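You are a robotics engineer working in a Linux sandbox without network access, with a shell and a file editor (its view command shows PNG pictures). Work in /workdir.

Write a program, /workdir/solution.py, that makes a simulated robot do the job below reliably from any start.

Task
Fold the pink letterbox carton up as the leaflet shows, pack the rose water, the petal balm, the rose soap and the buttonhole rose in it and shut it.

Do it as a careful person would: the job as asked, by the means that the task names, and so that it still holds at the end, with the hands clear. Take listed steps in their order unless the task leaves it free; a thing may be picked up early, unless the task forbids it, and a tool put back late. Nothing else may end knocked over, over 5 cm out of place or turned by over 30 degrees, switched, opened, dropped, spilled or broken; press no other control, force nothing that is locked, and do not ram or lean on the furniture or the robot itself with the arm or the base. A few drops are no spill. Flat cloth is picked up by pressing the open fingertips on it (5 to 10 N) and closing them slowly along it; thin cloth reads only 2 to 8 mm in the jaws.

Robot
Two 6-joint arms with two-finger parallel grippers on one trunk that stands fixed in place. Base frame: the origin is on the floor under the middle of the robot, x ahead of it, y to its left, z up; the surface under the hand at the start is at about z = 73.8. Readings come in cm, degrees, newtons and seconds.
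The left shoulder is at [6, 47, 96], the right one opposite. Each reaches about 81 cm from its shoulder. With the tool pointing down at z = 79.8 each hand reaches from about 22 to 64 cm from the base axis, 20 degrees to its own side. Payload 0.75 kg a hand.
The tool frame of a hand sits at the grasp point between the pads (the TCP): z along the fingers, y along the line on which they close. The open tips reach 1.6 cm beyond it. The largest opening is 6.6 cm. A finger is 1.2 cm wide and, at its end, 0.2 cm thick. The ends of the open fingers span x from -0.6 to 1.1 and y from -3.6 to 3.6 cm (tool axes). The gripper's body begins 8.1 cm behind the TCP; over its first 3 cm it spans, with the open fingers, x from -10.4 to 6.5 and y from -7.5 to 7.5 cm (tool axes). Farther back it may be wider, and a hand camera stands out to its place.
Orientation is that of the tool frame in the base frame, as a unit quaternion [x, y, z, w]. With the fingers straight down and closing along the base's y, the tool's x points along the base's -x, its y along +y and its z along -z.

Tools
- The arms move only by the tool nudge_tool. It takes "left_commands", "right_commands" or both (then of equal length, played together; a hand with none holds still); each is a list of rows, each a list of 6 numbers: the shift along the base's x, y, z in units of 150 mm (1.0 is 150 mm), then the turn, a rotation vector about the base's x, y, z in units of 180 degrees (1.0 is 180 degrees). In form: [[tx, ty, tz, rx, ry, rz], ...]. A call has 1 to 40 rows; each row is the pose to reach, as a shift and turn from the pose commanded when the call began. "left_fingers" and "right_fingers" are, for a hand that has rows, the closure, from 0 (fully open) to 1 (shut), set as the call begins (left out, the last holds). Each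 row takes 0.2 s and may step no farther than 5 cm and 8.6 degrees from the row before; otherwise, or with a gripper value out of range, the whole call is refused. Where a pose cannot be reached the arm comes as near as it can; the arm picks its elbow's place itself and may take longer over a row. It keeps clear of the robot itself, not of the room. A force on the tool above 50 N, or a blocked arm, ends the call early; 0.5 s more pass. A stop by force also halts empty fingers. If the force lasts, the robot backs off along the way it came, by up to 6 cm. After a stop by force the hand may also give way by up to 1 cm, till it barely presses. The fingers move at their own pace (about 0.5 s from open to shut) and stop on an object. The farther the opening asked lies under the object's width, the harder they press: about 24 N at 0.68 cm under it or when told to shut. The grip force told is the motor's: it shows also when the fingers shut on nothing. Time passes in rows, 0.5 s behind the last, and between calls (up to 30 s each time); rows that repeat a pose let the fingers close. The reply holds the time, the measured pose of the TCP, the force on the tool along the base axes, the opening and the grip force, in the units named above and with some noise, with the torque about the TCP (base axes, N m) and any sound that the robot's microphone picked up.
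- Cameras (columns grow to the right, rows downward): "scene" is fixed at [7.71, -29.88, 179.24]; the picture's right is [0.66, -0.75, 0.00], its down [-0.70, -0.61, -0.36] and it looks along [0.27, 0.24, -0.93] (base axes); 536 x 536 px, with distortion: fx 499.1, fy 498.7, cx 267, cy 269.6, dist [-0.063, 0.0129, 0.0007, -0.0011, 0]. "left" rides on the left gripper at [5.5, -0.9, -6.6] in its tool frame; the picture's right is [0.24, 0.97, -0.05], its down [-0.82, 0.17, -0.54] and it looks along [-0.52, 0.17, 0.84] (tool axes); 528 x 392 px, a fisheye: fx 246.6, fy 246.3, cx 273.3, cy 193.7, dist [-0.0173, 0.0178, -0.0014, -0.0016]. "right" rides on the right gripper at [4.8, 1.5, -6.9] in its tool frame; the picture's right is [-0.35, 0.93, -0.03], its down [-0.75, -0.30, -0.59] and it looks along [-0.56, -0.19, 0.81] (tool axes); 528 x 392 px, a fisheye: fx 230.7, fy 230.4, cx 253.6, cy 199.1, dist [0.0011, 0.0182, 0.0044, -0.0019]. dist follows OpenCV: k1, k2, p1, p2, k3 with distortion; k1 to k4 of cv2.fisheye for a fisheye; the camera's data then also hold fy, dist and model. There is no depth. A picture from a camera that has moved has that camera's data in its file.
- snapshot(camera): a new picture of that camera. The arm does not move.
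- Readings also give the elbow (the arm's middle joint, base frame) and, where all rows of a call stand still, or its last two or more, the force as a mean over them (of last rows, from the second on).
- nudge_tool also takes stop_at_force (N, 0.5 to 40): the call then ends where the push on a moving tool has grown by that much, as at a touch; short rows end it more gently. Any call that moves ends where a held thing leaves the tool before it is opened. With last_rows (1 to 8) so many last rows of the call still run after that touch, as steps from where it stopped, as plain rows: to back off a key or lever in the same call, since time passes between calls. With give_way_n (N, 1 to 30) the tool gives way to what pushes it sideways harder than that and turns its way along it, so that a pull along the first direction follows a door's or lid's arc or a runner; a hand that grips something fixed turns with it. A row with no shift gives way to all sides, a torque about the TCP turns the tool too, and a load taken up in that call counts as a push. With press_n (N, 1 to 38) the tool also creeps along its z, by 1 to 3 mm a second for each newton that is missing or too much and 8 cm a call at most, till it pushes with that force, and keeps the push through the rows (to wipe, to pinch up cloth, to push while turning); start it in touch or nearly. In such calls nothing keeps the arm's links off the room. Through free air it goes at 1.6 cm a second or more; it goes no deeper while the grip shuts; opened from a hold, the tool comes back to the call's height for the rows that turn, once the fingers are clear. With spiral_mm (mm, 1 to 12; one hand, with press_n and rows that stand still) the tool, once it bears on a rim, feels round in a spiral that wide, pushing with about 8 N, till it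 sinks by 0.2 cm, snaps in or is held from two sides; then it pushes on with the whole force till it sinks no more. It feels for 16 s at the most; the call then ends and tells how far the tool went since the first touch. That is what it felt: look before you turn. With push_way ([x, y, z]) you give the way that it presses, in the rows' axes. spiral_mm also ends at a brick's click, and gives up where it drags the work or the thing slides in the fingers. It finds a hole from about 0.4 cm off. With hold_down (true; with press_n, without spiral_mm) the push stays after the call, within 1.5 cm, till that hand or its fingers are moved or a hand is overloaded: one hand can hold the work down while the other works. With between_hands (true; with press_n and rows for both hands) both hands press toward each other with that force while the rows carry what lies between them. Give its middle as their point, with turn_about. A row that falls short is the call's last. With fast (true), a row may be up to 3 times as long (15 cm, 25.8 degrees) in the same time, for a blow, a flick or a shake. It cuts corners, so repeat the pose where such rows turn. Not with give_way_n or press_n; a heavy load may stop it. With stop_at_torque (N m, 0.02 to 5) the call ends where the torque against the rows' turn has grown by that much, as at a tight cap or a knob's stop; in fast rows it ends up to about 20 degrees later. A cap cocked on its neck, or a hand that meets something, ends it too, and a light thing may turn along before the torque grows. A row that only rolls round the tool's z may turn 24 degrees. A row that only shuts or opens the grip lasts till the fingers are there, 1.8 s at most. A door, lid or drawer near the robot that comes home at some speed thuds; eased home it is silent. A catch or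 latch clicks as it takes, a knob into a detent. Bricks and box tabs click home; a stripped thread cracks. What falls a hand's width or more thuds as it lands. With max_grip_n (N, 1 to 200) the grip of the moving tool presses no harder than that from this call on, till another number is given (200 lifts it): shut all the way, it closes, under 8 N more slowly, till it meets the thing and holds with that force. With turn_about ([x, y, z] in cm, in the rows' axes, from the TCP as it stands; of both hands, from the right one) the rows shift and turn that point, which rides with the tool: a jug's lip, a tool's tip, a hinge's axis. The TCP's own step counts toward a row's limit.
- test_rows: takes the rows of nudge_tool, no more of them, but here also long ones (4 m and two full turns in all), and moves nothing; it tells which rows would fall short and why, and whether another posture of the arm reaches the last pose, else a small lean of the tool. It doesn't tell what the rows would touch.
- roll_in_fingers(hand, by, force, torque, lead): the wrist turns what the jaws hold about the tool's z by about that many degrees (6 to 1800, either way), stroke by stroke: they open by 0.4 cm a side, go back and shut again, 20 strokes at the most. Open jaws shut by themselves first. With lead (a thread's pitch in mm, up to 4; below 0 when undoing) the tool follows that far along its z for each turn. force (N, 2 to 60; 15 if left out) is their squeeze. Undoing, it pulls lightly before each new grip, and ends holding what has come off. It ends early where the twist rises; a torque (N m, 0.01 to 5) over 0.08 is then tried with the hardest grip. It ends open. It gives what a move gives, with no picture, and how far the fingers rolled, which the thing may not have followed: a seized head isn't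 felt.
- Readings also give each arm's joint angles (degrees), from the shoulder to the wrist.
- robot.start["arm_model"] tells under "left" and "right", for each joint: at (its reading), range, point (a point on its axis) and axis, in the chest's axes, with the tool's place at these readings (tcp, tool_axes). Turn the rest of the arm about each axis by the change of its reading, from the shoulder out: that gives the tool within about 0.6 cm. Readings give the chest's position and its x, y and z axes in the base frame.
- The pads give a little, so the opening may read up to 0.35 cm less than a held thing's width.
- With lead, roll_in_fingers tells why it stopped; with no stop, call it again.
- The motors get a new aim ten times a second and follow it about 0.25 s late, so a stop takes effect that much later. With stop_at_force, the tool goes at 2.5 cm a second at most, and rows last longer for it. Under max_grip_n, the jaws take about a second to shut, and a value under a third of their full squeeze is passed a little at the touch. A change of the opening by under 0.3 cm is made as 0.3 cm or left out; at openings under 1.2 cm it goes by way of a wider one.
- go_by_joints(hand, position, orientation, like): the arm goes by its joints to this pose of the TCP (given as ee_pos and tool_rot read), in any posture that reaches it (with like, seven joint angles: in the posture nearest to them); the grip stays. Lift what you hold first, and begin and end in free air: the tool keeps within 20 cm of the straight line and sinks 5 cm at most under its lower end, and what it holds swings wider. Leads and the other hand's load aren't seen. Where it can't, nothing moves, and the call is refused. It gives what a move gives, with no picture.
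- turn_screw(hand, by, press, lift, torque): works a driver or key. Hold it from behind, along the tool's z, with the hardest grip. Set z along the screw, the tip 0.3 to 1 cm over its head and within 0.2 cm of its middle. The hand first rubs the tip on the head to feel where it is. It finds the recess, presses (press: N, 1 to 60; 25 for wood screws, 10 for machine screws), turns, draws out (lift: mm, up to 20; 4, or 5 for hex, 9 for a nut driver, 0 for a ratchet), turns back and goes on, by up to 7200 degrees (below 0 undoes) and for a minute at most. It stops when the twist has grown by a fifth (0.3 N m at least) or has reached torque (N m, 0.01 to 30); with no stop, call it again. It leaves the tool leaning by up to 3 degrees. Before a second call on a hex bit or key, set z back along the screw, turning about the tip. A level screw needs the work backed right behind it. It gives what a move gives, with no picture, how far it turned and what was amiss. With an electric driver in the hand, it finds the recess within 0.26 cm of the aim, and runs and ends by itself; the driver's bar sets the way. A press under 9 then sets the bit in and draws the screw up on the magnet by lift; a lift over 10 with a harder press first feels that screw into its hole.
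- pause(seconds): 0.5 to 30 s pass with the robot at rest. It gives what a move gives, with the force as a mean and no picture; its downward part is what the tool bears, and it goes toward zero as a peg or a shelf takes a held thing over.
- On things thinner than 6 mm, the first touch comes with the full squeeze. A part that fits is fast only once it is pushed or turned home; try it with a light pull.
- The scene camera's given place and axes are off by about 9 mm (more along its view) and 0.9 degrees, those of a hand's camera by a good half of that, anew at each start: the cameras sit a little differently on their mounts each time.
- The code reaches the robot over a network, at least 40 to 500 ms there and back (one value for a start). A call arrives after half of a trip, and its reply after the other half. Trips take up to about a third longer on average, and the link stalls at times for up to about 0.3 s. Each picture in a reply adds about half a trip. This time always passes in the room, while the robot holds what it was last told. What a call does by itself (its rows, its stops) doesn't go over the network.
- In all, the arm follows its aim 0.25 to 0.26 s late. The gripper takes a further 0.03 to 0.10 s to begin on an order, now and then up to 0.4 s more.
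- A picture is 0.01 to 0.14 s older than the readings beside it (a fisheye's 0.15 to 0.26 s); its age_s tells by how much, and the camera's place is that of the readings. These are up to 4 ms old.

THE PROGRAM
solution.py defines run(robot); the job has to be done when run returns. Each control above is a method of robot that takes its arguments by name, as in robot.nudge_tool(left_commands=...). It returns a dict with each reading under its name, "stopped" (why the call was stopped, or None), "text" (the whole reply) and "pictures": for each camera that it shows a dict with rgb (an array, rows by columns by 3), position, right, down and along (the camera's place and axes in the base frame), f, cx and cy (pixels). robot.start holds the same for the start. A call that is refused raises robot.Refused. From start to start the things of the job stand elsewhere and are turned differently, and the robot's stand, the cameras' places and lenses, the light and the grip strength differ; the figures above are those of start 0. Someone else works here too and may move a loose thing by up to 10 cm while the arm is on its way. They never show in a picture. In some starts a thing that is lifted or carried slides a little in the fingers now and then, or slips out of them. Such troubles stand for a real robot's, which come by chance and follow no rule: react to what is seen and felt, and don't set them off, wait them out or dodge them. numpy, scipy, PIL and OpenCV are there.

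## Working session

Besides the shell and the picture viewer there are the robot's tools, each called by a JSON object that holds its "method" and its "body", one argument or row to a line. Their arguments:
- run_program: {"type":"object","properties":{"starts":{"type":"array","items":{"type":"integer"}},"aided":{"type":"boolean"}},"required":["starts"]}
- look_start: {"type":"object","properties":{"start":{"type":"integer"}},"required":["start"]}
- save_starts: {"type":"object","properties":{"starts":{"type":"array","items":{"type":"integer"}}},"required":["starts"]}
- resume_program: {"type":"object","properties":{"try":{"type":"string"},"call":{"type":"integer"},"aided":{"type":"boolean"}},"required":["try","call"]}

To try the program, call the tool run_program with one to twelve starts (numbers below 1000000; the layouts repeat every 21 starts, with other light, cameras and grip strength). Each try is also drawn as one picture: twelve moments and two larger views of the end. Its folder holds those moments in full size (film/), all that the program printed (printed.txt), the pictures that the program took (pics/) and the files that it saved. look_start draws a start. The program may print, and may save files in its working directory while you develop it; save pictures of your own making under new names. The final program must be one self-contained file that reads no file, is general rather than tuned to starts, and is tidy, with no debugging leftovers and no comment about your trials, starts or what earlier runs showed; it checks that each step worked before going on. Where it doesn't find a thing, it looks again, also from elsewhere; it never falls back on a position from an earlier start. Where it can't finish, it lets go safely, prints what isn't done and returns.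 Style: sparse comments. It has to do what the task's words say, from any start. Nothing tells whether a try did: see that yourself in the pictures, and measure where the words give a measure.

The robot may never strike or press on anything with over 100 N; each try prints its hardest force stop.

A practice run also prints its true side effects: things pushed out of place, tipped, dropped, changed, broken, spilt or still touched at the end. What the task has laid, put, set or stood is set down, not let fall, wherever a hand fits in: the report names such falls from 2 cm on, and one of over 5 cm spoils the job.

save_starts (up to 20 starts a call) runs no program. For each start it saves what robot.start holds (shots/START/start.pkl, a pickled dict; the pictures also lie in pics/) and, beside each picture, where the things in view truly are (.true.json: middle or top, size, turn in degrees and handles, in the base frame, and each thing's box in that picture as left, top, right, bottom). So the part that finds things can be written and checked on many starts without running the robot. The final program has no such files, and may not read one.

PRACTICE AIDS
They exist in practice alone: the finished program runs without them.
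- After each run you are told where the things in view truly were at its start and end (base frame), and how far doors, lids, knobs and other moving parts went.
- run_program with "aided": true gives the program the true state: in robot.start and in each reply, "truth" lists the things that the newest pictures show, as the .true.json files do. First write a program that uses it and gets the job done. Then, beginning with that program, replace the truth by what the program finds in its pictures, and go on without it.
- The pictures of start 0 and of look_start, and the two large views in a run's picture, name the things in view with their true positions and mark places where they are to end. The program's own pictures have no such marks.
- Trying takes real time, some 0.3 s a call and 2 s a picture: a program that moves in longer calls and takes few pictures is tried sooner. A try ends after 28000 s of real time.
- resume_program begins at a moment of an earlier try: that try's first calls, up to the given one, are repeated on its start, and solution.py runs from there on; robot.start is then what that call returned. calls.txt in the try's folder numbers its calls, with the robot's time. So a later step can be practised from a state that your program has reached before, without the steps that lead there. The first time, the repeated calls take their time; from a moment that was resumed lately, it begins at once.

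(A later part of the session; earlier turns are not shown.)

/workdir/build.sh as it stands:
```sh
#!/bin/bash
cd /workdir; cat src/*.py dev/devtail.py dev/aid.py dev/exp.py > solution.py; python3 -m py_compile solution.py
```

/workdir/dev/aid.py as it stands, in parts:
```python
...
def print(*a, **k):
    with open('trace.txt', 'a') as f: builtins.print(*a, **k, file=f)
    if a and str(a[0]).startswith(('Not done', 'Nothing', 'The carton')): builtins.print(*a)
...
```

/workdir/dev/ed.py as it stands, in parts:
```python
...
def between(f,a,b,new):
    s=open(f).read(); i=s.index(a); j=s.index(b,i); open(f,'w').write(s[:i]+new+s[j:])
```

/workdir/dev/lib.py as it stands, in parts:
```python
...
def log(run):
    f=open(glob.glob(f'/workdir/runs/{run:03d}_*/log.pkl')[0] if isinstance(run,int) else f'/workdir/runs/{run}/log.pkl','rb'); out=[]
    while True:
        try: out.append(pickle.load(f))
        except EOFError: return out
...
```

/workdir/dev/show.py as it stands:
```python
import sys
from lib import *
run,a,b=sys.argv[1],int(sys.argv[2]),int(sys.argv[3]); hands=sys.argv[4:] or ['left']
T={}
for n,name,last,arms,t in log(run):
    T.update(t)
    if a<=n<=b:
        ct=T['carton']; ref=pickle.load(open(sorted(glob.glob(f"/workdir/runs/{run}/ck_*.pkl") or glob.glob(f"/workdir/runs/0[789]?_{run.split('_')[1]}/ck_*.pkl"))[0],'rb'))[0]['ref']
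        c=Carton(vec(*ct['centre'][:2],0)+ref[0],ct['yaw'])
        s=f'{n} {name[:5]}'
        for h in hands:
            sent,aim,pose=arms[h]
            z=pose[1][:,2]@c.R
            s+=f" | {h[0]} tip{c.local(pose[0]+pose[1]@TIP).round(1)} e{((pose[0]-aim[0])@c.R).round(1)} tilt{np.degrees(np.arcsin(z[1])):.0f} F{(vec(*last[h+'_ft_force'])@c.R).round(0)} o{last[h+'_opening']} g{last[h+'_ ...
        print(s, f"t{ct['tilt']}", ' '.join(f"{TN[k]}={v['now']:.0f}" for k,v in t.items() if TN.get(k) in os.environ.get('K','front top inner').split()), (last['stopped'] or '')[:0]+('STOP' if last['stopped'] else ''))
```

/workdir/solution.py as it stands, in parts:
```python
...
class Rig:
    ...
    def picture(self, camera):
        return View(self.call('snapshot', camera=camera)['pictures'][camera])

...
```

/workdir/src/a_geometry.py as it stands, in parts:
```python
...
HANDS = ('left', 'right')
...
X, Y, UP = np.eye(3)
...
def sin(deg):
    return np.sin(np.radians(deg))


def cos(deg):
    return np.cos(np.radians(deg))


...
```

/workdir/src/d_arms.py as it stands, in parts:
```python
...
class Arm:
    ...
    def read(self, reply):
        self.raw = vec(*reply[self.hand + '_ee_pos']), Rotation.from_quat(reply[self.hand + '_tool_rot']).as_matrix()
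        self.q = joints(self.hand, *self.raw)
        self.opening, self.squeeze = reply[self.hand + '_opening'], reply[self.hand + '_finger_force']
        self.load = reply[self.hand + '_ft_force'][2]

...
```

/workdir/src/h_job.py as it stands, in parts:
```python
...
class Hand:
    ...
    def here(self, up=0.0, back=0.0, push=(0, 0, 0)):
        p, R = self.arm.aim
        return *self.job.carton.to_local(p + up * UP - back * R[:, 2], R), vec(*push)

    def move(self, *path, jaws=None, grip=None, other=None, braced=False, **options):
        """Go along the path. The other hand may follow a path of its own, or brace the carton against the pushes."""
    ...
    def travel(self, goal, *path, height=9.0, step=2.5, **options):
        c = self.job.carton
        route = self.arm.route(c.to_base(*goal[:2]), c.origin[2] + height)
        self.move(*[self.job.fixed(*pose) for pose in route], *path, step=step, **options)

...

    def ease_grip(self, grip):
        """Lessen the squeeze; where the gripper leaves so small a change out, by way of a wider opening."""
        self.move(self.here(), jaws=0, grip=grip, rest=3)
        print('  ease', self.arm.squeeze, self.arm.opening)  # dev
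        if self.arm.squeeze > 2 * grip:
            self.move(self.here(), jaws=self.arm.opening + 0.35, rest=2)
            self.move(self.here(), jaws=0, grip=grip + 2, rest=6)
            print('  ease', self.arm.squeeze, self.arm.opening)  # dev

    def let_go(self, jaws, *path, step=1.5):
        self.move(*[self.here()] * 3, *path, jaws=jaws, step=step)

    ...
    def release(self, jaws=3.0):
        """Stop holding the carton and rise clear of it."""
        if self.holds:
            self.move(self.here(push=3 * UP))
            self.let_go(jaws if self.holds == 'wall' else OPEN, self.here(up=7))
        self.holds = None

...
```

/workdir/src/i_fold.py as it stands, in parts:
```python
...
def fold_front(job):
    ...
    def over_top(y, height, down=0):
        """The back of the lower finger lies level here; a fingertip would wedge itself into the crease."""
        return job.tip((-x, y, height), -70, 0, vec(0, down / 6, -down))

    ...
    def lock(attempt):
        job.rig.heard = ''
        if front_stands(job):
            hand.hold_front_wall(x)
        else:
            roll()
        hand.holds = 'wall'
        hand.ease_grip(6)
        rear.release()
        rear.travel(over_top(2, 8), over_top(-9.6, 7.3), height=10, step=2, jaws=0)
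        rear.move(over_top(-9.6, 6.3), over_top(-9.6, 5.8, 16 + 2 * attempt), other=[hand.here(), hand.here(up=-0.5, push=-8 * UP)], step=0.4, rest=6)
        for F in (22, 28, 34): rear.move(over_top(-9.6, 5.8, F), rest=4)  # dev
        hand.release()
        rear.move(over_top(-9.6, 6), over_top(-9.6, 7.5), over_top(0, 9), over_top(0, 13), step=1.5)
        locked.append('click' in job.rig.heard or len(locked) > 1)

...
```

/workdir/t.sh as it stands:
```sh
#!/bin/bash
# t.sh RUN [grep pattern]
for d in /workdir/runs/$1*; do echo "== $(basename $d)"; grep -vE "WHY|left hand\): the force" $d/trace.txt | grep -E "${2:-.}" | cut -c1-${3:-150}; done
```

```bash
cd /workdir/dev && export OMP_NUM_THREADS=1 OPENBLAS_NUM_THREADS=1; python3 show.py 092_start16 176 196 left right | cut -c1-230
```

```text
176 nudge | l tip[ -6.9 -20.    4.6] e[-0.1 -0.1 -0. ] tilt48 F[ 8. -2.  4.] o3.62 g0.1 | r tip[-0.   6.   0.7] e[-0.  -0.2  0.1] tilt-35 F[ 3.  2. 25.] o6.6 g0.1 t0 inner=31 top=7 front=40 
177 nudge | l tip[-7.  -7.3  5.9] e[-0.2 -0.3 -0.1] tilt48 F[ 7. -7.  5.] o3.62 g0.3 | r tip[-0.   6.   0.7] e[-0.  -0.2  0.1] tilt-35 F[ 5.  4. 26.] o6.6 g0.0 t0 inner=46 top=13 front=90 
178 nudge | l tip[-6.8 -6.5  2.6] e[ 0.  -0.1 -0.1] tilt0 F[ 10. -12.   8.] o3.5 g3.5 | r tip[-0.   6.   0.7] e[-0.  -0.2  0.1] tilt-35 F[ 1.  3. 24.] o6.6 g0.1 t0 inner=116 top=23 front=90 
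179 nudge | l tip[-6.8 -7.   2.4] e[-0.   0.3  0.2] tilt-8 F[ 11. -12.  10.] o2.98 g4.1 | r tip[-0.   5.9  0.7] e[-0.  -0.2  0.1] tilt-35 F[ 3.  3. 17.] o6.6 g0.2 t0 inner=118 top=31 front=90 
180 nudge | l tip[-6.9 -7.8  2.5] e[-0.  -0.   0.5] tilt-0 F[ 15. -14.   9.] o0.97 g18.6 | r tip[-0.   6.   0.7] e[-0.1 -0.2  0.1] tilt-35 F[ 3.  2. 18.] o6.6 g0.0 t0 inner=123 top=53 front=90 
181 nudge | l tip[-6.8 -7.9  2.4] e[-0.  -0.1  0.4] tilt-0 F[ 13. -13.  10.] o0.85 g15.0 | r tip[-0.   6.   0.7] e[-0.1 -0.2  0.1] tilt-35 F[ 3.  2. 16.] o6.6 g0.1 t0 inner=121 top=58 front=90 
182 nudge | l tip[-6.9 -7.7  2.2] e[-0.   0.   0.2] tilt-0 F[ 2. -2.  9.] o1.1 g9.9 | r tip[-0.1  6.   0.7] e[-0.1 -0.2  0.1] tilt-35 F[ 2.  1. 16.] o6.6 g0.1 t0 inner=122 top=53 front=90 
183 nudge | l tip[-6.9 -7.7  2.1] e[-0.1  0.   0.1] tilt-0 F[  9. -10.   5.] o1.18 g5.5 | r tip[-0.1  5.9  0.7] e[-0.1 -0.2  0.1] tilt-35 F[ 3.  3. 18.] o6.6 g0.1 t0 inner=121 top=53 front=90 
184 nudge | l tip[-6.8 -7.8  2.1] e[-0.1 -0.   0.1] tilt-0 F[-5.  2.  8.] o1.03 g7.9 | r tip[-0.   5.9  0.8] e[-0.2 -0.3  0.2] tilt-35 F[4. 3. 3.] o6.6 g0.0 t0 inner=121 top=55 front=90 
185 nudge | l tip[-6.8 -7.8  2.1] e[-0.1 -0.   0.1] tilt-0 F[-3.  2.  7.] o0.98 g7.2 | r tip[0.1 6.1 7.9] e[ 0.  -0.1  0.2] tilt-35 F[-5. -4. -4.] o6.6 g0.2 t0 inner=120 top=57 front=90 
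186 nudge | l tip[-6.8 -7.9  2.1] e[-0.1 -0.   0.1] tilt-0 F[-4.  3.  7.] o0.96 g6.2 | r tip[ 7.  -9.7  6.9] e[ 0.1 -0.1 -0.4] tilt-70 F[5. 8. 4.] o0.0 g21.4 t0 inner=120 top=58 front=90 
187 nudge | l tip[-6.7 -7.9  1. ] e[-0.  -0.1 -0.5] tilt-0 F[ 5. -5.  8.] o0.84 g17.2 | r tip[ 7.  -9.6  6.1] e[ 0.2 -0.1  0.3] tilt-70 F[ 5.  6. 22.] o0.0 g21.1 t0 inner=116 top=64 front=90 
188 nudge | l tip[-6.7 -7.9  1. ] e[-0.  -0.1 -0.5] tilt-0 F[ 3. -5.  8.] o0.84 g17.5 | r tip[ 7.  -9.6  6.1] e[ 0.1 -0.1  0.3] tilt-70 F[ 5.  5. 26.] o0.0 g21.2 t0 inner=116 top=64 front=90 
189 nudge | l tip[-6.8 -7.9  1. ] e[-0.  -0.1 -0.5] tilt-0 F[ 5. -5.  8.] o0.84 g17.2 | r tip[ 7.  -9.7  6.1] e[ 0.1 -0.1  0.3] tilt-70 F[ 4.  4. 31.] o0.0 g20.9 t0 inner=114 top=66 front=90 
190 nudge | l tip[-6.8 -7.9  0.9] e[-0.1 -0.1 -0.6] tilt-0 F[ 3. -3.  7.] o0.85 g17.2 | r tip[ 7.  -9.6  6. ] e[ 0.1 -0.1  0.2] tilt-70 F[ 4.  1. 35.] o0.0 g20.7 t0 inner=111 top=69 front=90 
191 nudge | l tip[-6.8 -7.9  0.9] e[-0.1 -0.1 -0.6] tilt-0 F[ 1. -1. -1.] o0.85 g16.6 | r tip[ 7.  -9.6  6. ] e[ 0.1 -0.1  0.2] tilt-70 F[ 4.  3. 38.] o0.0 g20.7 t0 inner=108 top=72 front=90 
192 nudge | l tip[-6.7 -7.6  8.3] e[ 0.   0.2 -0.2] tilt-0 F[ 1. -1. -4.] o3.05 g0.1 | r tip[ 7.  -9.6  5.8] e[ 0.1 -0.   0. ] tilt-70 F[ 4.  2. 34.] o0.0 g21.0 t0 inner=94 top=85 front=90 
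193 nudge | l tip[-6.7 -7.6  8.3] e[-0.   0.2 -0.2] tilt-0 F[-0.  1. -5.] o3.05 g0.1 | r tip[ 6.7  0.  13.2] e[-0.1 -0.   0.2] tilt-70 F[-5. -5. -7.] o0.0 g21.0 t0 inner=92 top=87 front=90 
```

```bash
cd /workdir && grep -h "heard" runs/08[3-9]*/trace.txt runs/09*/trace.txt | sed 's/!! [0-9]*//' | sort | uniq -c | sort -rn | head; grep -c "'click'" runs/08[3-9]*/trace.txt | grep -v ":0"
```

```text
     11    {'heard': 'click, click'}
      1    {'heard': 'thud, thud'}
```

```bash
cd /workdir && cat dev/ed.py && python3 - <<'P'
import sys; sys.path.insert(0,'/workdir/dev')
from ed import *
f='src/i_fold.py'
s=open(f).read()
a=s.index("        hand.ease_grip(6)\n"); b=s.index("        hand.release()\n        rear.move(over_top(-9.6, 6),")
s=s[:a]+"""        rear.release()
        rear.travel(over_top(2, 8), over_top(-9.6, 7.3), height=10, step=2, jaws=0)
        rear.move(over_top(-9.6, 6.3), over_top(-9.6, 5.8, 30), step=0.4, rest=3)
        hand.move(hand.here(), jaws=1.25, rest=5)
        if 'click' not in job.rig.heard:
            hand.move(hand.here(), hand.here(up=-0.5, push=-5 * UP), jaws=0, grip=8, rest=6)
"""+s[b:]
open(f,'w').write(s)
f='src/h_job.py'
s=open(f).read()
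a=s.index("    def ease_grip"); b=s.index("    def let_go")
open(f,'w').write(s[:a]+s[b:])
P
./build.sh
```

```text
import os; os.chdir('/workdir')
def rep(f,a,b):
    s=open(f).read(); assert s.count(a)==1,(f,a,s.count(a)); open(f,'w').write(s.replace(a,b))
def between(f,a,b,new):
    s=open(f).read(); i=s.index(a); j=s.index(b,i); open(f,'w').write(s[:i]+new+s[j:])
```

{"method": "resume_program", "body": {
  "try": "088_start7",
  "call": 171,
  "aided": true
}}

```text
start 7: the program ran to its end; ended at 429 s after 17 calls; force stops 0; side effects: none; picture: runs/093_start7/film.png
truly, at the start (base frame, cm): pink letterbox carton middle [40.9, -14.8, 74.7], turned -11.0 degrees; rose water middle [56.4, 27.9, 75.8], turned 93.0 degrees; pink letterbox carton inside top [40.9, -14.6, 74.8], turned -11.0 degrees; petal balm middle [33.7, 30.3, 75.8], turned 159.0 degrees; rose soap middle [31.5, -52.2, 75.7], turned -176.0 degrees; buttonhole rose middle [54.8, -52.4, 77.1], turned -68.0 degrees; pink letterbox carton left lid wing middle [33.4, 8.5, 74.7], turned to 0.0 degrees (shut 90.0, open 0.0); pink letterbox carton left back ear middle [30.3, -1.8, 74.7], turned to 0.0 degrees (shut 90.0, open 0.0); pink letterbox carton lid middle [44.8, 6.0, 74.7], turned to 0.0 degrees (shut 90.0, open 0.0); pink letterbox carton back wall middle [42.9, -4.1, 74.7], turned to -0.0 degrees (shut 90.0, open 0.0); pink letterbox carton inner wall middle [37.8, -31.2, 74.7], turned to -0.0 degrees (shut 90.0, open 0.0); pink letterbox carton wall top middle [38.3, -28.4, 74.7], turned to -0.0 degrees (shut 90.0, open 0.0); pink letterbox carton lid flap middle [46.7, 15.7, 74.7], turned to 0.0 degrees (shut 90.0, open 0.0); pink letterbox carton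 front wall middle [38.9, -25.4, 74.7], turned to -0.0 degrees (shut 90.0, open 0.0); pink letterbox carton left front ear middle [26.3, -23.0, 74.7], turned to -0.0 degrees (shut 90.0, open 0.0); pink letterbox carton left side middle [28.3, -12.4, 74.7], turned to 0.0 degrees (shut 90.0, open 0.0)
truly, at the end (base frame, cm): pink letterbox carton middle [42.6, -5.6, 74.7], turned -3.0 degrees; rose water middle [51.1, 35.2, 75.8], turned 139.0 degrees; pink letterbox carton inside top [42.6, -5.4, 74.9], turned -3.0 degrees; rose soap middle [31.5, -52.2, 75.7], turned -176.0 degrees; buttonhole rose middle [54.8, -52.4, 77.1], turned -68.0 degrees; pink letterbox carton inner wall middle [42.1, -14.6, 80.6], turned to 64.3 degrees (shut 90.0, open 0.0); pink letterbox carton wall top middle [42.0, -17.0, 79.2], turned to 40.3 degrees (shut 90.0, open 0.0); pink letterbox carton front wall middle [42.1, -15.4, 76.8], turned to 51.5 degrees (shut 90.0, open 0.0); pink letterbox carton right side middle [52.8, -6.0, 77.4], turned to 88.3 degrees (shut 90.0, open 0.0); pink letterbox carton left side middle [32.3, -5.1, 77.4], turned to 88.3 degrees (shut 90.0, open 0.0); pink letterbox carton left front ear middle [34.9, -13.3, 77.4], turned to 86.0 degrees (shut 90.0, open 0.0); pink letterbox carton left back ear middle [30.9, 5.0, 77.3], turned to -40.2 degrees (shut 90.0, open 0.0); pink letterbox carton back wall middle [43.0, 5.2, 74.7], turned to -0.1 degrees (shut 90.0, open 0.0); pink letterbox carton right back ear middle [55.0, 4.0, 77.3], turned to -37.0 degrees (shut 90.0, open 0.0); pink letterbox carton left lid wing middle [31.8, 16.4, 74.7], turned to 0.1 degrees (shut 90.0, open 0.0); pink letterbox carton lid middle [43.5, 15.5, 74.7], turned to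 0.1 degrees (shut 90.0, open 0.0)
truly, parts that move: pink letterbox carton left lid wing turns from 90 (shut) to 0 (open) degrees: 0 at the start, 0 to 0.1 on the way, 0.1 at the end; pink letterbox carton left back ear turns from 90 (shut) to 0 (open) degrees: 0 at the start, -73.8 to 1.7 on the way, -40.2 at the end; pink letterbox carton lid turns from 90 (shut) to 0 (open) degrees: 0 at the start, -0.2 to 0.1 on the way, 0.1 at the end; pink letterbox carton back wall turns from 90 (shut) to 0 (open) degrees: -0 at the start, -0.2 to 1.8 on the way, -0.1 at the end; pink letterbox carton inner wall turns from 90 (shut) to 0 (open) degrees: -0 at the start, -0 to 110.5 on the way, 64.3 at the end; pink letterbox carton wall top turns from 90 (shut) to 0 (open) degrees: -0 at the start, -0 to 70 on the way, 40.3 at the end; pink letterbox carton lid flap turns from 90 (shut) to 0 (open) degrees: 0 at the start, 0 to 0 on the way, 0 at the end; pink letterbox carton front wall turns from 90 (shut) to 0 (open) degrees: -0 at the start, -0 to 90 on the way, 51.5 at the end
```

```bash
cd /workdir/dev && export OMP_NUM_THREADS=1 OPENBLAS_NUM_THREADS=1; ../t.sh 093; python3 show.py 093_start7 172 196 right left | cut -c1-230
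```

```text
== 093_start7
resumed /workdir/runs/088_start7/ck_171.pkl
428s lock the front [188] c42.6,-5.6 y-3 front=52 inner=64 side-=88 side+=88 top=40 a0.54 
172 nudge | r tip[  6.8 -20.4   4.3] e[-0.  -0.1 -0.1] tilt48 F[-8. -1.  3.] o3.6 g0.2 | l tip[0.2 6.2 0.7] e[ 0.  -0.3  0.1] tilt-35 F[ 1. -1. 23.] o6.58 g0.4 t0 inner=3 top=28 front=37 
173 nudge | r tip[ 7.1 -7.3  6.1] e[ 0.2 -0.2  0. ] tilt48 F[-7. -5.  6.] o3.64 g0.3 | l tip[0.2 6.2 0.7] e[ 0.  -0.3  0.1] tilt-35 F[ 1. -0. 22.] o6.58 g0.4 t0 inner=7 top=45 front=89 
174 nudge | r tip[ 6.9 -6.7  2.7] e[ 0.1 -0.2 -0. ] tilt-0 F[-1. -2.  5.] o3.5 g3.9 | l tip[0.2 6.2 0.6] e[ 0.1 -0.3  0.1] tilt-35 F[ 4. -0. 27.] o6.58 g0.0 t0 inner=76 top=64 front=89 
175 nudge | r tip[ 6.8 -7.1  2. ] e[-0.1  0.2 -0.1] tilt-8 F[-10. -11.   6.] o2.83 g1.1 | l tip[0.2 6.2 0.7] e[ 0.  -0.3  0.1] tilt-35 F[-4.  6. 18.] o6.58 g0.1 t0 inner=88 top=68 front=90 
176 nudge | r tip[ 6.7 -8.   2. ] e[0.1 0.1 0.1] tilt0 F[-11.  -9.   2.] o0.8 g32.7 | l tip[0.2 6.1 0.6] e[ 0.1 -0.2  0.1] tilt-35 F[-4.  4. 17.] o6.58 g1.1 t0 inner=110 top=70 front=90 
177 nudge | r tip[ 6.7 -8.   2. ] e[0.1 0.1 0.1] tilt0 F[-11. -10.   4.] o0.8 g33.1 | l tip[0.2 6.1 0.7] e[ 0.1 -0.3  0.1] tilt-35 F[-3.  5.  6.] o6.61 g0.7 t0 inner=110 top=70 front=90 
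178 nudge | r tip[ 6.7 -8.   2. ] e[0.1 0.1 0.1] tilt0 F[-10.  -9.   5.] o0.8 g32.7 | l tip[0.  6.3 7.4] e[-0.1 -0.1 -0.2] tilt-35 F[-2.  1. -5.] o6.58 g0.0 t0 inner=110 top=70 front=90 
179 nudge | r tip[ 6.7 -8.   2. ] e[0.1 0.1 0.1] tilt0 F[-9. -7.  3.] o0.8 g32.1 | l tip[-7.1 -9.3  7. ] e[-0.1  0.3 -0.2] tilt-70 F[-6. 10.  3.] o0.0 g25.6 t0 inner=110 top=70 front=90 
180 nudge | r tip[ 6.8 -8.   2. ] e[0.1 0.1 0.1] tilt0 F[-9. -8.  3.] o0.8 g32.7 | l tip[-7.  -9.5  6. ] e[-0.   0.1  0.2] tilt-70 F[-6.  6. 33.] o0.0 g25.6 t0 inner=110 top=70 front=90 
181 nudge | r tip[ 6.8 -8.   2. ] e[0.1 0.1 0.1] tilt0 F[-3. -3. -1.] o1.23 g0.1 | l tip[-7.  -9.5  6. ] e[-0.   0.1  0.2] tilt-70 F[-3.  1. 32.] o0.0 g25.6 t0 inner=108 top=70 front=90 
182 nudge | r tip[ 6.8 -7.8  2. ] e[0.1 0.  0.5] tilt0 F[-5. -6. 13.] o1.01 g6.0 | l tip[-6.9 -9.5  6. ] e[0.  0.1 0.2] tilt-70 F[-2.  1. 32.] o0.0 g25.0 t0 inner=108 top=70 front=90 
183 nudge | r tip[ 6.8 -7.8  2. ] e[0.1 0.1 0.5] tilt-0 F[-9. -8.  7.] o1.01 g5.2 | l tip[-6.9 -9.5  6. ] e[0.  0.1 0.2] tilt-70 F[-3.  3. 33.] o0.0 g25.3 t0 inner=108 top=70 front=90 
184 nudge | r tip[ 6.6 -7.8  8.3] e[-0.   0.  -0.1] tilt-0 F[-2. -2. -6.] o3.01 g0.0 | l tip[-7.  -9.5  6. ] e[-0.   0.1  0.2] tilt-70 F[-2.  1. 32.] o0.0 g25.4 t0 inner=108 top=70 front=90 
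185 nudge | r tip[ 6.6 -7.8  8.4] e[-0.  0. -0.] tilt-0 F[-2. -2. -5.] o3.01 g0.1 | l tip[-6.8  0.  12.8] e[ 0.1  0.  -0.2] tilt-70 F[ 7. -7. -5.] o0.0 g25.5 t0 inner=64 top=40 front=52 
```

```bash
cd /workdir && python3 - <<'P'
import sys; sys.path.insert(0,'/workdir/dev')
from ed import *
between('src/i_fold.py',"        rear.travel(over_top(2, 8)","        locked.append(","""        rear.travel(over_top(2, 8), over_top(-9.6, 7.3), height=10, step=2, jaws=0)
        for grip in (10, 14, 7):
            # The squeeze keeps the tabs over their slots, but too much of it keeps them from sliding in.
            if 'click' not in job.rig.heard:
                hand.move(hand.here(), jaws=1.25, rest=2)
                hand.move(hand.here(), jaws=0, grip=grip, rest=10)
                rear.move(over_top(-9.6, 6.3), *[over_top(-9.6, 5.8, 30)] * 6, over_top(-9.6, 6), over_top(-9.6, 7), step=0.4)
        hand.release()
        rear.move(over_top(-9.6, 7.5), over_top(0, 9), over_top(0, 13), step=1.5)
""")
P
./build.sh
```

```text
(no output)
```

{"method": "resume_program", "body": {
  "try": "088_start7",
  "call": 171,
  "aided": true
}}

```text
start 7: the program ran to its end; ended at 448 s after 23 calls; force stops 0; side effects: none; picture: runs/094_start7/film.png
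truly, at the start (base frame, cm): pink letterbox carton middle [40.9, -14.8, 74.7], turned -11.0 degrees; rose water middle [56.4, 27.9, 75.8], turned 93.0 degrees; pink letterbox carton inside top [40.9, -14.6, 74.8], turned -11.0 degrees; petal balm middle [33.7, 30.3, 75.8], turned 159.0 degrees; rose soap middle [31.5, -52.2, 75.7], turned -176.0 degrees; buttonhole rose middle [54.8, -52.4, 77.1], turned -68.0 degrees; pink letterbox carton left lid wing middle [33.4, 8.5, 74.7], turned to 0.0 degrees (shut 90.0, open 0.0); pink letterbox carton left back ear middle [30.3, -1.8, 74.7], turned to 0.0 degrees (shut 90.0, open 0.0); pink letterbox carton lid middle [44.8, 6.0, 74.7], turned to 0.0 degrees (shut 90.0, open 0.0); pink letterbox carton back wall middle [42.9, -4.1, 74.7], turned to -0.0 degrees (shut 90.0, open 0.0); pink letterbox carton inner wall middle [37.8, -31.2, 74.7], turned to -0.0 degrees (shut 90.0, open 0.0); pink letterbox carton wall top middle [38.3, -28.4, 74.7], turned to -0.0 degrees (shut 90.0, open 0.0); pink letterbox carton lid flap middle [46.7, 15.7, 74.7], turned to 0.0 degrees (shut 90.0, open 0.0); pink letterbox carton front wall middle [38.9, -25.4, 74.7], turned to -0.0 degrees (shut 90.0, open 0.0); pink letterbox carton left front ear middle [26.3, -23.0, 74.7], turned to -0.0 degrees (shut 90.0, open 0.0); pink letterbox carton left side middle [28.3, -12.4, 74.7], turned to 0.0 degrees (shut 90.0, open 0.0)
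truly, at the end (base frame, cm): pink letterbox carton middle [43.2, -3.9, 74.7], turned -11.0 degrees; rose water middle [51.1, 35.2, 75.8], turned 139.0 degrees; pink letterbox carton inside top [43.3, -3.7, 74.9], turned -11.0 degrees; rose soap middle [31.5, -52.2, 75.7], turned -176.0 degrees; buttonhole rose middle [54.8, -52.4, 77.1], turned -68.0 degrees; pink letterbox carton inner wall middle [41.5, -12.6, 80.4], turned to 69.9 degrees (shut 90.0, open 0.0); pink letterbox carton wall top middle [41.0, -15.1, 79.2], turned to 39.9 degrees (shut 90.0, open 0.0); pink letterbox carton left side middle [33.2, -1.9, 77.4], turned to 88.1 degrees (shut 90.0, open 0.0); pink letterbox carton front wall middle [41.3, -13.5, 76.8], turned to 52.0 degrees (shut 90.0, open 0.0); pink letterbox carton right side middle [53.3, -5.9, 77.4], turned to 88.4 degrees (shut 90.0, open 0.0); pink letterbox carton left front ear middle [34.5, -10.3, 77.4], turned to 85.8 degrees (shut 90.0, open 0.0); pink letterbox carton left back ear middle [33.4, 8.4, 77.3], turned to -39.2 degrees (shut 90.0, open 0.0); pink letterbox carton back wall middle [45.4, 6.7, 74.7], turned to -0.1 degrees (shut 90.0, open 0.0); pink letterbox carton right back ear middle [57.0, 3.7, 77.3], turned to -36.9 degrees (shut 90.0, open 0.0); leaflet middle [75.0, -20.1, 87.8], turned -101.0 degrees; pink letterbox carton left lid wing middle [35.9, 19.5, 74.7], turned to 1.3 degrees (shut 90.0, open 0.0)
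truly, parts that move: pink letterbox carton left lid wing turns from 90 (shut) to 0 (open) degrees: 0 at the start, 0 to 1.3 on the way, 1.3 at the end; pink letterbox carton left back ear turns from 90 (shut) to 0 (open) degrees: 0 at the start, -40.2 to 0 on the way, -39.2 at the end; pink letterbox carton lid turns from 90 (shut) to 0 (open) degrees: 0 at the start, 0 to 0 on the way, -0 at the end; pink letterbox carton back wall turns from 90 (shut) to 0 (open) degrees: -0 at the start, -0.5 to 0.1 on the way, -0.1 at the end; pink letterbox carton inner wall turns from 90 (shut) to 0 (open) degrees: -0 at the start, -0 to 117.8 on the way, 69.9 at the end; pink letterbox carton wall top turns from 90 (shut) to 0 (open) degrees: -0 at the start, -0 to 69.7 on the way, 39.9 at the end; pink letterbox carton lid flap turns from 90 (shut) to 0 (open) degrees: 0 at the start, 0 to 0 on the way, 0 at the end; pink letterbox carton front wall turns from 90 (shut) to 0 (open) degrees: -0 at the start, -0 to 90.5 on the way, 52 at the end
```

```bash
cd /workdir/dev && export OMP_NUM_THREADS=1 OPENBLAS_NUM_THREADS=1; ../t.sh 094; python3 show.py 094_start7 176 196 right left | cut -c1-230; ../t.sh 088_start1 | sed -n '/^== 088_start1$/,/^== 088_start16/p' | tail -42
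```

```text
== 094_start7
resumed /workdir/runs/088_start7/ck_171.pkl
447s lock the front [194] c43.2,-3.9 y-11 front=52 inner=70 side-=88 side+=88 top=40 a0.55 
176 nudge | r tip[ 6.9 -7.8  2.2] e[0.1 0.  0.3] tilt0 F[-11. -10.   6.] o0.8 g33.7 | l tip[0.1 6.2 0.6] e[ 0.  -0.2  0.1] tilt-35 F[-4.  4. 18.] o6.58 g0.2 t0 inner=110 top=70 front=90 
177 nudge | r tip[ 6.9 -7.8  2.2] e[0.1 0.  0.3] tilt0 F[-11. -10.   7.] o0.8 g33.2 | l tip[0.1 6.2 0.7] e[ 0.  -0.2  0.1] tilt-35 F[-7.  6.  6.] o6.61 g1.0 t0 inner=110 top=70 front=90 
178 nudge | r tip[ 6.9 -7.8  2.2] e[0.1 0.  0.3] tilt0 F[-11. -11.   6.] o0.8 g32.9 | l tip[-0.1  6.4  7.4] e[-0.2 -0.1 -0.2] tilt-35 F[-3.  2. -6.] o6.58 g0.0 t0 inner=110 top=70 front=90 
179 nudge | r tip[ 6.9 -7.8  2.2] e[0.1 0.  0.3] tilt0 F[-11.  -8.   5.] o0.8 g33.4 | l tip[-6.9 -9.4  7. ] e[ 0.   0.2 -0.2] tilt-70 F[-7.  9.  4.] o0.0 g25.9 t0 inner=110 top=70 front=90 
180 nudge | r tip[ 6.9 -7.7  2.3] e[0.1 0.1 0.3] tilt0 F[-5. -4. -1.] o1.33 g3.8 | l tip[-6.9 -9.3  7. ] e[ 0.   0.2 -0.3] tilt-70 F[-7.  9.  5.] o0.0 g26.6 t0 inner=108 top=64 front=90 
181 nudge | r tip[ 6.9 -7.9  2.3] e[0.1 0.  0.3] tilt0 F[ 3.  2. -0.] o0.84 g21.1 | l tip[-6.8 -9.5  7. ] e[ 0.   0.2 -0.3] tilt-70 F[-7. 10.  4.] o0.0 g25.8 t0 inner=115 top=65 front=90 
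182 nudge | r tip[ 6.9 -7.8  2.3] e[0.1 0.  0.3] tilt0 F[3. 3. 0.] o0.84 g21.9 | l tip[-6.9 -9.6  6.6] e[-0.   0.  -0.4] tilt-70 F[ 8. -9. -7.] o0.0 g25.9 t0 inner=115 top=65 front=90 
183 nudge | r tip[ 6.9 -7.7  2.3] e[0.1 0.  0.3] tilt0 F[-1. -1.  1.] o1.29 g2.1 | l tip[-6.8 -9.5  6.6] e[ 0.  -0.  -0.4] tilt-69 F[  8. -10.  -6.] o0.0 g25.4 t0 inner=110 top=63 front=90 
184 nudge | r tip[ 6.9 -7.8  2.3] e[0.1 0.  0.3] tilt0 F[-2. -3.  0.] o0.84 g12.0 | l tip[-6.8 -9.6  6.6] e[ 0.  -0.  -0.4] tilt-69 F[  7. -10.  -7.] o0.0 g25.9 t0 inner=116 top=64 front=90 
185 nudge | r tip[ 7.  -7.9  2.3] e[ 0.2 -0.   0.3] tilt-0 F[-2. -1.  0.] o0.84 g12.1 | l tip[-7.  -9.6  6.5] e[-0.1  0.  -0.5] tilt-70 F[ 7. -9. -7.] o0.0 g25.7 t0 inner=115 top=65 front=90 
186 nudge | r tip[ 6.9 -7.7  2.3] e[0.1 0.  0.3] tilt0 F[-6. -5. -0.] o1.36 g3.7 | l tip[-7.  -9.5  6.5] e[-0.1  0.  -0.5] tilt-70 F[ 7. -9. -7.] o0.0 g26.0 t0 inner=111 top=61 front=90 
187 nudge | r tip[ 6.9 -7.8  2.3] e[0.1 0.  0.3] tilt0 F[-4. -2. -0.] o0.84 g11.1 | l tip[-7.  -9.6  6.5] e[-0.1  0.  -0.5] tilt-70 F[ 8. -9. -7.] o0.0 g26.0 t0 inner=118 top=62 front=90 
188 nudge | r tip[ 6.9 -7.9  2.3] e[ 0.1 -0.   0.3] tilt-0 F[-4. -3. -0.] o0.84 g11.5 | l tip[-7.  -9.6  6.6] e[-0.1 -0.  -0.4] tilt-70 F[  8. -10.  -7.] o0.0 g25.5 t0 inner=116 top=63 front=90 
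189 nudge | r tip[ 7.  -7.9  2.3] e[0.2 0.1 0.3] tilt-0 F[-11. -10.   3.] o0.84 g11.4 | l tip[-7.  -9.7  6.6] e[-0.1 -0.  -0.4] tilt-70 F[ 7. -8. -8.] o0.0 g26.0 t0 inner=116 top=63 front=90 
190 nudge | r tip[ 5.5 -7.2  8.6] e[-0.1  0.  -0.4] tilt-0 F[-2. -1. -6.] o2.97 g1.8 | l tip[-8.2 -9.   7.1] e[-0.1 -0.2  0.1] tilt-70 F[ 6. -9. -5.] o0.0 g26.3 t20 inner=97 top=51 front=87 
191 nudge | r tip[ 7.3 -8.4  8.9] e[-0.1  0.2 -0.1] tilt-0 F[-1. -1. -5.] o2.9 g0.1 | l tip[-6.9 -2.6 12.8] e[ 0.2  0.1 -0.1] tilt-69 F[ 8. -6. -5.] o0.0 g25.4 t0 inner=70 top=40 front=52 
  GIFT ERR 780 petal balm None (array([ 45.81, -30.04,  74.65]), 6.0)
  GIFT ERR 783 petal balm None (array([ 45.81, -30.04,  74.65]), 6.0)
  GIFT ERR 787 petal balm None (array([ 45.81, -30.04,  74.65]), 6.0)
  GIFT ERR 790 petal balm None (array([ 45.81, -30.04,  74.65]), 6.0)
  GIFT ERR 793 petal balm None (array([ 45.81, -30.04,  74.65]), 6.0)
  GIFT ERR 796 petal balm None (array([ 45.81, -30.04,  74.65]), 6.0)
  GIFT ERR 799 petal balm None (array([ 45.81, -30.04,  74.65]), 6.0)
  [802]  soap at [37.1  3.9] 80 err [-0.3  0.3]
  [805]  soap at [37.1  3.6] 84 err [-0.3  0. ]
pack: the petal balm is not to be seen
1544s pack [825] c41.4,1.5 y174  a0.47  ERR [ 0.3  -0.33] 0.3
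  GIFT ERR 825 petal balm None (array([ 45.81, -30.04,  74.65]), 6.0)
  inside {'ater': [-5.7, -1.3], 'rose': [0.2, 4.0], 'soap': [5.2, 1.1]}
  GIFT ERR 828 petal balm None (array([ 45.81, -30.04,  74.65]), 6.0)
  GIFT ERR 831 petal balm None (array([ 45.81, -30.04,  74.65]), 6.0)
  GIFT ERR 834 petal balm None (array([ 45.81, -30.04,  74.65]), 6.0)
  GIFT ERR 837 petal balm None (array([ 45.81, -30.04,  74.65]), 6.0)
  GIFT ERR 840 petal balm None (array([ 45.81, -30.04,  74.65]), 6.0)
  GIFT ERR 844 petal balm None (array([ 45.81, -30.04,  74.65]), 6.0)
  GIFT ERR 847 petal balm None (array([ 45.81, -30.04,  74.65]), 6.0)
  GIFT ERR 850 petal balm None (array([ 45.81, -30.04,  74.65]), 6.0)
  GIFT ERR 853 petal balm None (array([ 45.81, -30.04,  74.65]), 6.0)
  GIFT ERR 856 petal balm None (array([ 45.81, -30.04,  74.65]), 6.0)
  [859]  soap at [37.1  4.2] 84 err [-0.3  0.2]
  [862]  soap at [37.1  3.9] 84 err [-0.3 -0.1]
pack: the petal balm is not to be seen
1641s pack [882] c41.3,1.5 y174 lid=7 a0.42  ERR [ 0.34 -0.4 ] 0.3
  GIFT ERR 882 petal balm None (array([ 45.81, -30.04,  74.65]), 6.0)
  inside {'ater': [-6.0, -1.3], 'rose': [0.2, 4.3], 'soap': [5.5, -1.9]}
  GIFT ERR 885 petal balm None (array([ 45.81, -30.04,  74.65]), 6.0)
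  GIFT ERR 888 petal balm None (array([ 45.81, -30.04,  74.65]), 6.0)
  GIFT ERR 891 petal balm None (array([ 45.81, -30.04,  74.65]), 6.0)
  GIFT ERR 894 petal balm None (array([ 45.81, -30.04,  74.65]), 6.0)
  GIFT ERR 897 petal balm None (array([ 45.81, -30.04,  74.65]), 6.0)
  GIFT ERR 901 petal balm None (array([ 45.81, -30.04,  74.65]), 6.0)
  GIFT ERR 904 petal balm None (array([ 45.81, -30.04,  74.65]), 6.0)
  GIFT ERR 907 petal balm None (array([ 45.81, -30.04,  74.65]), 6.0)
  GIFT ERR 910 petal balm None (array([ 45.81, -30.04,  74.65]), 6.0)
  GIFT ERR 913 petal balm None (array([ 45.81, -30.04,  74.65]), 6.0)
pack: the petal balm is not to be seen
Not done: packing the gifts, shutting the lid (could not pack).
== 088_start16
```

```bash
cd /workdir/dev && sed -n 1,60p ../src/b_carton.py; cat lib.py
```

```text
# ---------------------------------------------------------------- the carton
# Carton frame: origin under the middle of its bottom, +Y toward the lid, Z up. '+' and '-' name the two X sides.

HALF = 0.14


def blank_panels():
    """name: (parent, point on its crease, crease axis, outline), as the blank lies flat."""
    def both(half):
        return half + [(-x, y) for x, y in half[::-1]]

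    panels = {
        'bottom': (None, (0, 0), (1, 0), both([(10.15, -8.15), (10.15, 8.15)])),
        'front': ('bottom', (0, -8.15), (-1, 0), both([(10.2, -13.5), (10.2, -8.15)])),
        'top': ('front', (0, -13.5), (-1, 0), both([(9.9, -14.2), (9.9, -13.5)])),
        'inner': ('top', (0, -14.2), (-1, 0),
                  both([(3.9, -19.3), (4.1, -19.6), (7.1, -19.6), (7.3, -19.3), (9.55, -19.3), (9.9, -14.2)])),
        'back': ('bottom', (0, 8.15), (1, 0), both([(10.2, 8.15), (10.2, 13.45)])),
        'lid': ('back', (0, 13.45), (1, 0), both([(9.7, 13.45), (9.7, 28.7)])),
        'flap': ('lid', (0, 28.7), (1, 0), both([(9.2, 28.7), (8.0, 33.2)]))}
    paired = {
        'side': ('bottom', (10.15, 0), (0, -1), [(10.15, -7.8), (15.45, -7.8), (15.45, 7.8), (10.15, 7.8)]),
        'front ear': ('side', (0, -7.8), (-1, 0), [(10.5, -7.8), (10.5, -13.8), (14.25, -13.8), (15.15, -11.85), (15.15, -7.8)]),
        'back ear': ('side', (0, 7.8), (1, 0), [(15.3, 7.8), (15.3, 11.85), (14.3, 13.8), (10.5, 13.8), (10.5, 7.8)]),
        'wing': ('lid', (9.7, 0), (0, -1), [(9.7, 13.95), (11.0, 14.6), (12.6, 16.2), (14.2, 18.9), (14.2, 26.3), (9.7, 28.0)])}
    for s, sign in ((1, '+'), (-1, '-')):
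        for name, (parent, at, axis, outline) in paired.items():
            panels[name + sign] = (parent + sign * (parent == 'side'), (s * at[0], at[1]), (axis[0], s * axis[1]),
                                   [(s * x, y) for x, y in outline][::s])
    return panels


PANELS = blank_panels()
NAMES = list(PANELS)
OUTLINES = [np.array(panel[3], np.float32) for panel in PANELS.values()]


def edge_samples(step=0.5):
    """Points along the outlines and slots: panel number, place, outward normal and the panel beyond, if any."""
    slots = [(0, np.array([(c - 1.8, -7.8), (c - 1.8, -7.35), (c + 1.8, -7.35), (c + 1.8, -7.8)])) for c in (5.6, -5.6)]
    rows = []
    for k, (panel, loop) in enumerate(list(enumerate(OUTLINES)) + slots):
        for a, b in zip(loop, np.roll(loop, -1, 0)):
            n = max(1, int(np.linalg.norm(b - a) / step))
            out = unit([b[1] - a[1], a[0] - b[0]])
            for t in (np.arange(n) + 0.5) / n:
                p = a + (b - a) * t
                beyond = tuple(map(float, p + 0.03 * out))
                others = [i for i, o in enumerate(OUTLINES) if k < len(OUTLINES) and cv2.pointPolygonTest(o, beyond, False) > 0]
                rows.append([panel, *p, 0, *out, 0, max(others, default=-1)])
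    rows = np.array(rows)
    return rows[:, 0].astype(int), rows[:, 1:4], rows[:, 4:7], rows[:, 7].astype(int)


EDGE_PANEL, EDGE_AT, EDGE_OUT, EDGE_BEYOND = edge_samples()
EDGE_CREASE = EDGE_BEYOND >= 0


class Carton:
    """Where the carton stands and how far each crease is folded."""
import glob as _g
for _f in sorted(_g.glob('/workdir/src/*.py')): exec(compile(open(_f).read(),_f,'exec'))
from util import loadpic,truths,start,save,grid,lastrun,pickle,json,glob,os
def overlay(view,carton,scale=1,col=(0,255,0)):
    im=cv2.resize(view.rgb.astype(np.uint8),None,fx=scale,fy=scale,interpolation=cv2.INTER_CUBIC)
    for p in (view.project(carton.edges()[0])+0.5)*scale-0.5:
        if abs(p).max()<5000: cv2.circle(im,(int(round(p[0])),int(round(p[1]))),0 if scale==1 else 1,col,-1)
    return im
exec(open('/workdir/dev/devtail.py').read())

def log(run):
    f=open(glob.glob(f'/workdir/runs/{run:03d}_*/log.pkl')[0] if isinstance(run,int) else f'/workdir/runs/{run}/log.pkl','rb'); out=[]
    while True:
        try: out.append(pickle.load(f))
        except EOFError: return out
def looks(run,kind=None):
    f=open(f'/workdir/runs/{run}/looks.pkl','rb'); out=[]
    while True:
        try: d=pickle.load(f)
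        except EOFError: return out
        if d['kind']=='gifts': d['views']=d['views'] or prev['views']; d['carton']=prev['truth'] or prev['found']
        if d['kind']=='track': prev=d
        if kind in (None,d['kind']): out.append(d)
def mkview(d):
    v=View.__new__(View); v.__dict__.update(d); v.rgb=v.rgb.astype(np.float32); return v
def crop(view,carton,im,half=98,scale=2):
    u,v=(view.project(carton.at(0,5,0))*scale).astype(int); h=half*scale
    im=np.pad(im,((h,h),(h,h),(0,0))); return im[v:v+2*h,u:u+2*h]
```

```bash
cd /workdir/dev && export OMP_NUM_THREADS=1 OPENBLAS_NUM_THREADS=1; cat > tabs.py <<'P'
import sys
from lib import *
for d in sorted(sum([glob.glob(f'/workdir/runs/{g}') for g in sys.argv[1:]],[])):
    run=os.path.basename(d)
    try: L=log(run)
    except Exception: continue
    T={}; out=[]; prev=None
    for n,name,last,arms,t in L:
        T.update(t)
        if not all(k in t for k in ('wall top','inner wall')) or 'front wall' not in T: continue
        f,a,b=(T[k]['now'] for k in ('front wall','wall top','inner wall'))
        if f+a+b<255: continue
        y=-5.35*cos(f)-0.7*cos(f+a)-5.4*cos(f+a+b); z=5.35*sin(f)+0.7*sin(f+a)+5.4*sin(f+a+b)
        g=min(((last[h+'_opening'],last[h+'_finger_force']) for h in HANDS if last[h+'_opening']>0.3),default=(0,0))
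        s=f"{n}:f{f:.0f}t{a:.0f} y{y:.2f} g{g[1]:.0f}"+('CLICK' if 'click' in str(last.get('heard')) else '')
        if prev is None or abs(prev[0]-a)>1.5 or abs(prev[1]-y)>.04 or 'CLICK' in s: out.append(s); prev=(a,y)
        if 'CLICK' in s or a>84: break
    if out: print(run,' | '.join(out[-9:]))
P
python3 tabs.py '08[3-9]*' '09*'
```

```text
083_start2 314:f90t63 y0.65 g26 | 329:f90t58 y0.66 g30 | 330:f90t60 y0.66 g5
083_start7 175:f90t60 y0.65 g33 | 190:f90t58 y0.66 g32 | 191:f90t61 y0.65 g7 | 205:f90t58 y0.66 g30 | 206:f90t61 y0.66 g7 | 220:f90t58 y0.65 g33 | 221:f90t61 y0.66 g6
083_start8 156:f90t58 y0.65 g33 | 157:f90t60 y0.67 g5 | 172:f90t58 y0.65 g32 | 173:f90t60 y0.66 g5 | 187:f90t58 y0.65 g33 | 188:f90t60 y0.66 g5 | 202:f90t58 y0.66 g33 | 203:f90t60 y0.66 g4
084_start8 156:f90t58 y0.66 g22 | 158:f90t60 y0.65 g23 | 168:f90t62 y0.66 g22 | 171:f90t66 y0.65 g23 | 194:f90t59 y0.65 g30 | 195:f90t61 y0.66 g6 | 203:f90t80 y0.65 g7CLICK
085_start2 301:f90t57 y0.85 g5 | 302:f90t59 y0.69 g5 | 311:f90t73 y0.67 g5 | 312:f90t68 y0.65 g5 | 314:f90t66 y0.65 g5 | 317:f90t70 y0.66 g6 | 341:f90t60 y0.65 g28 | 346:f90t62 y0.66 g6 | 353:f90t80 y0.65 g6CLICK
085_start3 187:f90t58 y0.65 g33 | 188:f90t58 y0.70 g8 | 189:f90t60 y0.66 g7 | 199:f90t62 y0.66 g7 | 200:f90t66 y0.66 g9 | 201:f90t68 y0.66 g7 | 202:f90t74 y0.66 g7 | 206:f90t72 y0.77 g0 | 233:f90t71 y0.65 g33
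085_start5 216:f90t70 y0.65 g33 | 218:f90t81 y0.65 g6CLICK
085_start6 238:f90t70 y0.65 g18 | 242:f90t70 y0.81 g0 | 247:f90t75 y0.65 g5 | 251:f90t78 y0.65 g5 | 252:f90t92 y0.65 g5CLICK
085_start7 191:f90t69 y0.64 g31 | 193:f90t81 y0.65 g8CLICK
085_start8 160:f90t69 y0.64 g32 | 162:f90t81 y0.65 g6CLICK
086_start3 192:f90t59 y0.65 g33 | 193:f90t59 y0.74 g8 | 209:f90t60 y0.65 g31
087_start3 191:f90t68 y0.65 g33 | 193:f90t80 y0.65 g6CLICK
088_start0 192:f90t77 y0.64 g23 | 194:f90t81 y0.65 g6CLICK
088_start1 193:f90t66 y0.65 g33 | 195:f90t80 y0.65 g8CLICK
088_start16 183:f91t56 y0.73 g18 | 184:f90t59 y0.66 g18 | 185:f91t56 y0.74 g18 | 186:f90t54 y1.09 g5 | 187:f90t58 y0.74 g6 | 199:f90t59 y0.65 g27
088_start19 224:f90t69 y0.65 g30 | 226:f90t76 y0.65 g5 | 228:f90t75 y0.78 g0 | 269:f90t75 y0.66 g30 | 289:f90t74 y0.78 g0 | 294:f90t76 y0.76 g0 | 299:f90t78 y0.78 g1 | 422:f90t78 y0.66 g30 | 440:f90t77 y0.77 g0
088_start3 191:f90t77 y0.65 g22 | 193:f90t79 y0.77 g0 | 194:f90t80 y0.65 g14 | 195:f90t80 y0.65 g14CLICK
088_start5 248:f90t65 y0.65 g34 | 262:f90t61 y0.66 g30 | 277:f90t59 y0.66 g33 | 304:f90t60 y0.66 g9
088_start7 179:f90t66 y0.65 g31 | 181:f90t73 y0.66 g8 | 183:f90t72 y0.77 g0 | 193:f90t66 y0.65 g33 | 195:f90t68 y0.65 g7 | 207:f90t66 y0.66 g33 | 257:f90t69 y0.65 g30 | 271:f90t66 y0.65 g31 | 273:f90t68 y0.66 g8
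090_start16 180:f90t52 y0.99 g18 | 181:f90t57 y0.74 g15 | 182:f91t54 y0.86 g19 | 183:f90t52 y1.24 g6 | 186:f90t55 y0.95 g6 | 187:f90t57 y0.94 g8 | 204:f90t59 y0.65 g27 | 209:f90t62 y0.93 g7 | 210:f90t63 y0.89 g7
091_start16 180:f91t56 y0.69 g28 | 181:f90t57 y0.85 g7 | 184:f90t58 y0.78 g6 | 185:f90t62 y0.66 g6 | 202:f90t60 y0.65 g27 | 207:f90t67 y0.66 g8
092_start16 182:f90t53 y1.06 g10 | 183:f90t53 y1.14 g6 | 184:f90t55 y0.93 g8 | 185:f90t57 y0.84 g7 | 187:f90t64 y0.65 g17 | 189:f90t66 y0.66 g17 | 190:f90t69 y0.65 g17 | 191:f90t72 y0.65 g17 | 192:f90t85 y0.77 g0CLICK
093_start7 176:f90t70 y0.65 g33 | 181:f90t70 y0.82 g0
094_start7 176:f90t70 y0.65 g34 | 180:f90t64 y1.36 g4 | 181:f90t65 y0.65 g21 | 183:f90t63 y1.24 g2 | 184:f90t64 y0.66 g12 | 186:f90t61 y1.42 g4 | 187:f90t62 y0.66 g11
```

```bash
cd /workdir && grep -n "def lock" -A22 runs/085_start7/solution.py | cut -c1-170; cd dev; export OMP_NUM_THREADS=1 OPENBLAS_NUM_THREADS=1; python3 show.py 085_start7 190 194 right left | cut -c1-230; cd ..; cp src/i_fold.py /tmp/i_fold.bak; python3 - <<'P'
import sys; sys.path.insert(0,'/workdir/dev')
from ed import *
between('src/i_fold.py',"        for grip in (10, 14, 7):","        hand.release()\n        rear.move(over_top(-9.6, 7.5)","""        for _ in range(2):
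            hand.move(hand.here(), jaws=1.25, rest=2)
            hand.move(hand.here(), jaws=0, grip=6, rest=10)
        for y in (-9.6, -10.6, -9.0, -8.4):
            rear.move(over_top(y, 7), over_top(y, 6.3), over_top(y, 5.8, 30), step=0.4, rest=3)
            if y == -9.6: [job.rig.picture(c) for c in ('scene', 'left', 'right')]
            rear.move(over_top(y, 6), over_top(y, 7), step=0.4)
            if 'click' in job.rig.heard: break
""")
P
./build.sh; cp /tmp/i_fold.bak src/i_fold.py
```

```text
1298:    def lock(attempt):
1299-        job.rig.heard = ''
1300-        roll(attempt)
1301-        rear.release()
1302-        rear.travel(on_top(-7.7, 7.5), height=10, jaws=0)
1303-        job.look({'front': 90, 'top': 62, 'inner': 118})
1304-        for y in (-7.7, -8, -7.5):
1305-            rear.move(on_top(y, 7.2))
1306-            job.rig.settle(rear.name)
1307-            rear.move(on_top(y, 6.3), on_top(y, 6, 24), step=0.5, rest=15)
1308-            print('  press', job.carton.local(rear.arm.tip()), rear.arm.load, hand.arm.opening, tr())  # dev
1309-            if 'click' in job.rig.heard:
1310-                break
1311-            rear.move(on_top(y, 7.2))
1312-        hand.release(OPEN)
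1313-        rear.move(on_top(y, 6.3), on_top(y, 8), on_top(0, 13), step=1.5)
1314-
1315-    job.insist('lift the front wall', start, lambda: job.angle('front') > 22, {'front': 38, 'top': 20, 'inner': 16})
1316-    job.insist('lock the front wall', lock, lambda: job.angle('front') > 82 and job.angle('top', 'inner') > 165,
1317-               {'front': 89.5, 'top': 85, 'inner': 94}, {'front': 51, 'top': 45, 'inner': 58}, tries=5)
1318-    job.carton = job.carton.folded({name + s: 90 for name in ('side', 'front ear') for s in '+-'})
1319-
1320-
190 nudge | r tip[ 6.4 -6.9  1.9] e[-0.1  0.1 -0.1] tilt-8 F[-11. -10.   8.] o3.43 g1.7 | l tip[0.1 6.2 0.7] e[-0.  -0.2  0.1] tilt-35 F[ 0.  0. 24.] o6.58 g0.0 t0 inner=52 top=97 front=89 
191 nudge | r tip[ 6.5 -7.9  2. ] e[-0.   0.   0.2] tilt1 F[ 6.  6. -1.] o0.8 g30.8 | l tip[0.1 6.1 0.7] e[ 0.  -0.2  0.1] tilt-35 F[-1.  1. 27.] o6.58 g0.7 t0 inner=111 top=69 front=90 
192 nudge | r tip[ 6.5 -7.9  2. ] e[-0.   0.   0.2] tilt1 F[-0.  2. -2.] o0.88 g8.7 | l tip[0.1 6.1 0.7] e[ 0.  -0.2  0.1] tilt-35 F[-1.  1. 27.] o6.58 g0.0 t0 inner=111 top=69 front=90 
193 nudge | r tip[ 6.5 -7.9  1.8] e[0.  0.  0.6] tilt0 F[-8. -6. 19.] o0.94 g7.6 | l tip[0.1 6.1 0.7] e[ 0.  -0.2  0.1] tilt-35 F[-0. -0. 24.] o6.58 g0.7 t0 inner=100 top=81 front=90 
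194 nudge | r tip[ 6.5 -7.9  1.6] e[0.  0.  0.4] tilt0 F[-7. -6. 17.] o0.91 g7.4 | l tip[0.3 6.  0.9] e[ 0.2 -0.3  0.2] tilt-35 F[-6.  5.  3.] o6.58 g0.1 t0 inner=100 top=81 front=90 
```

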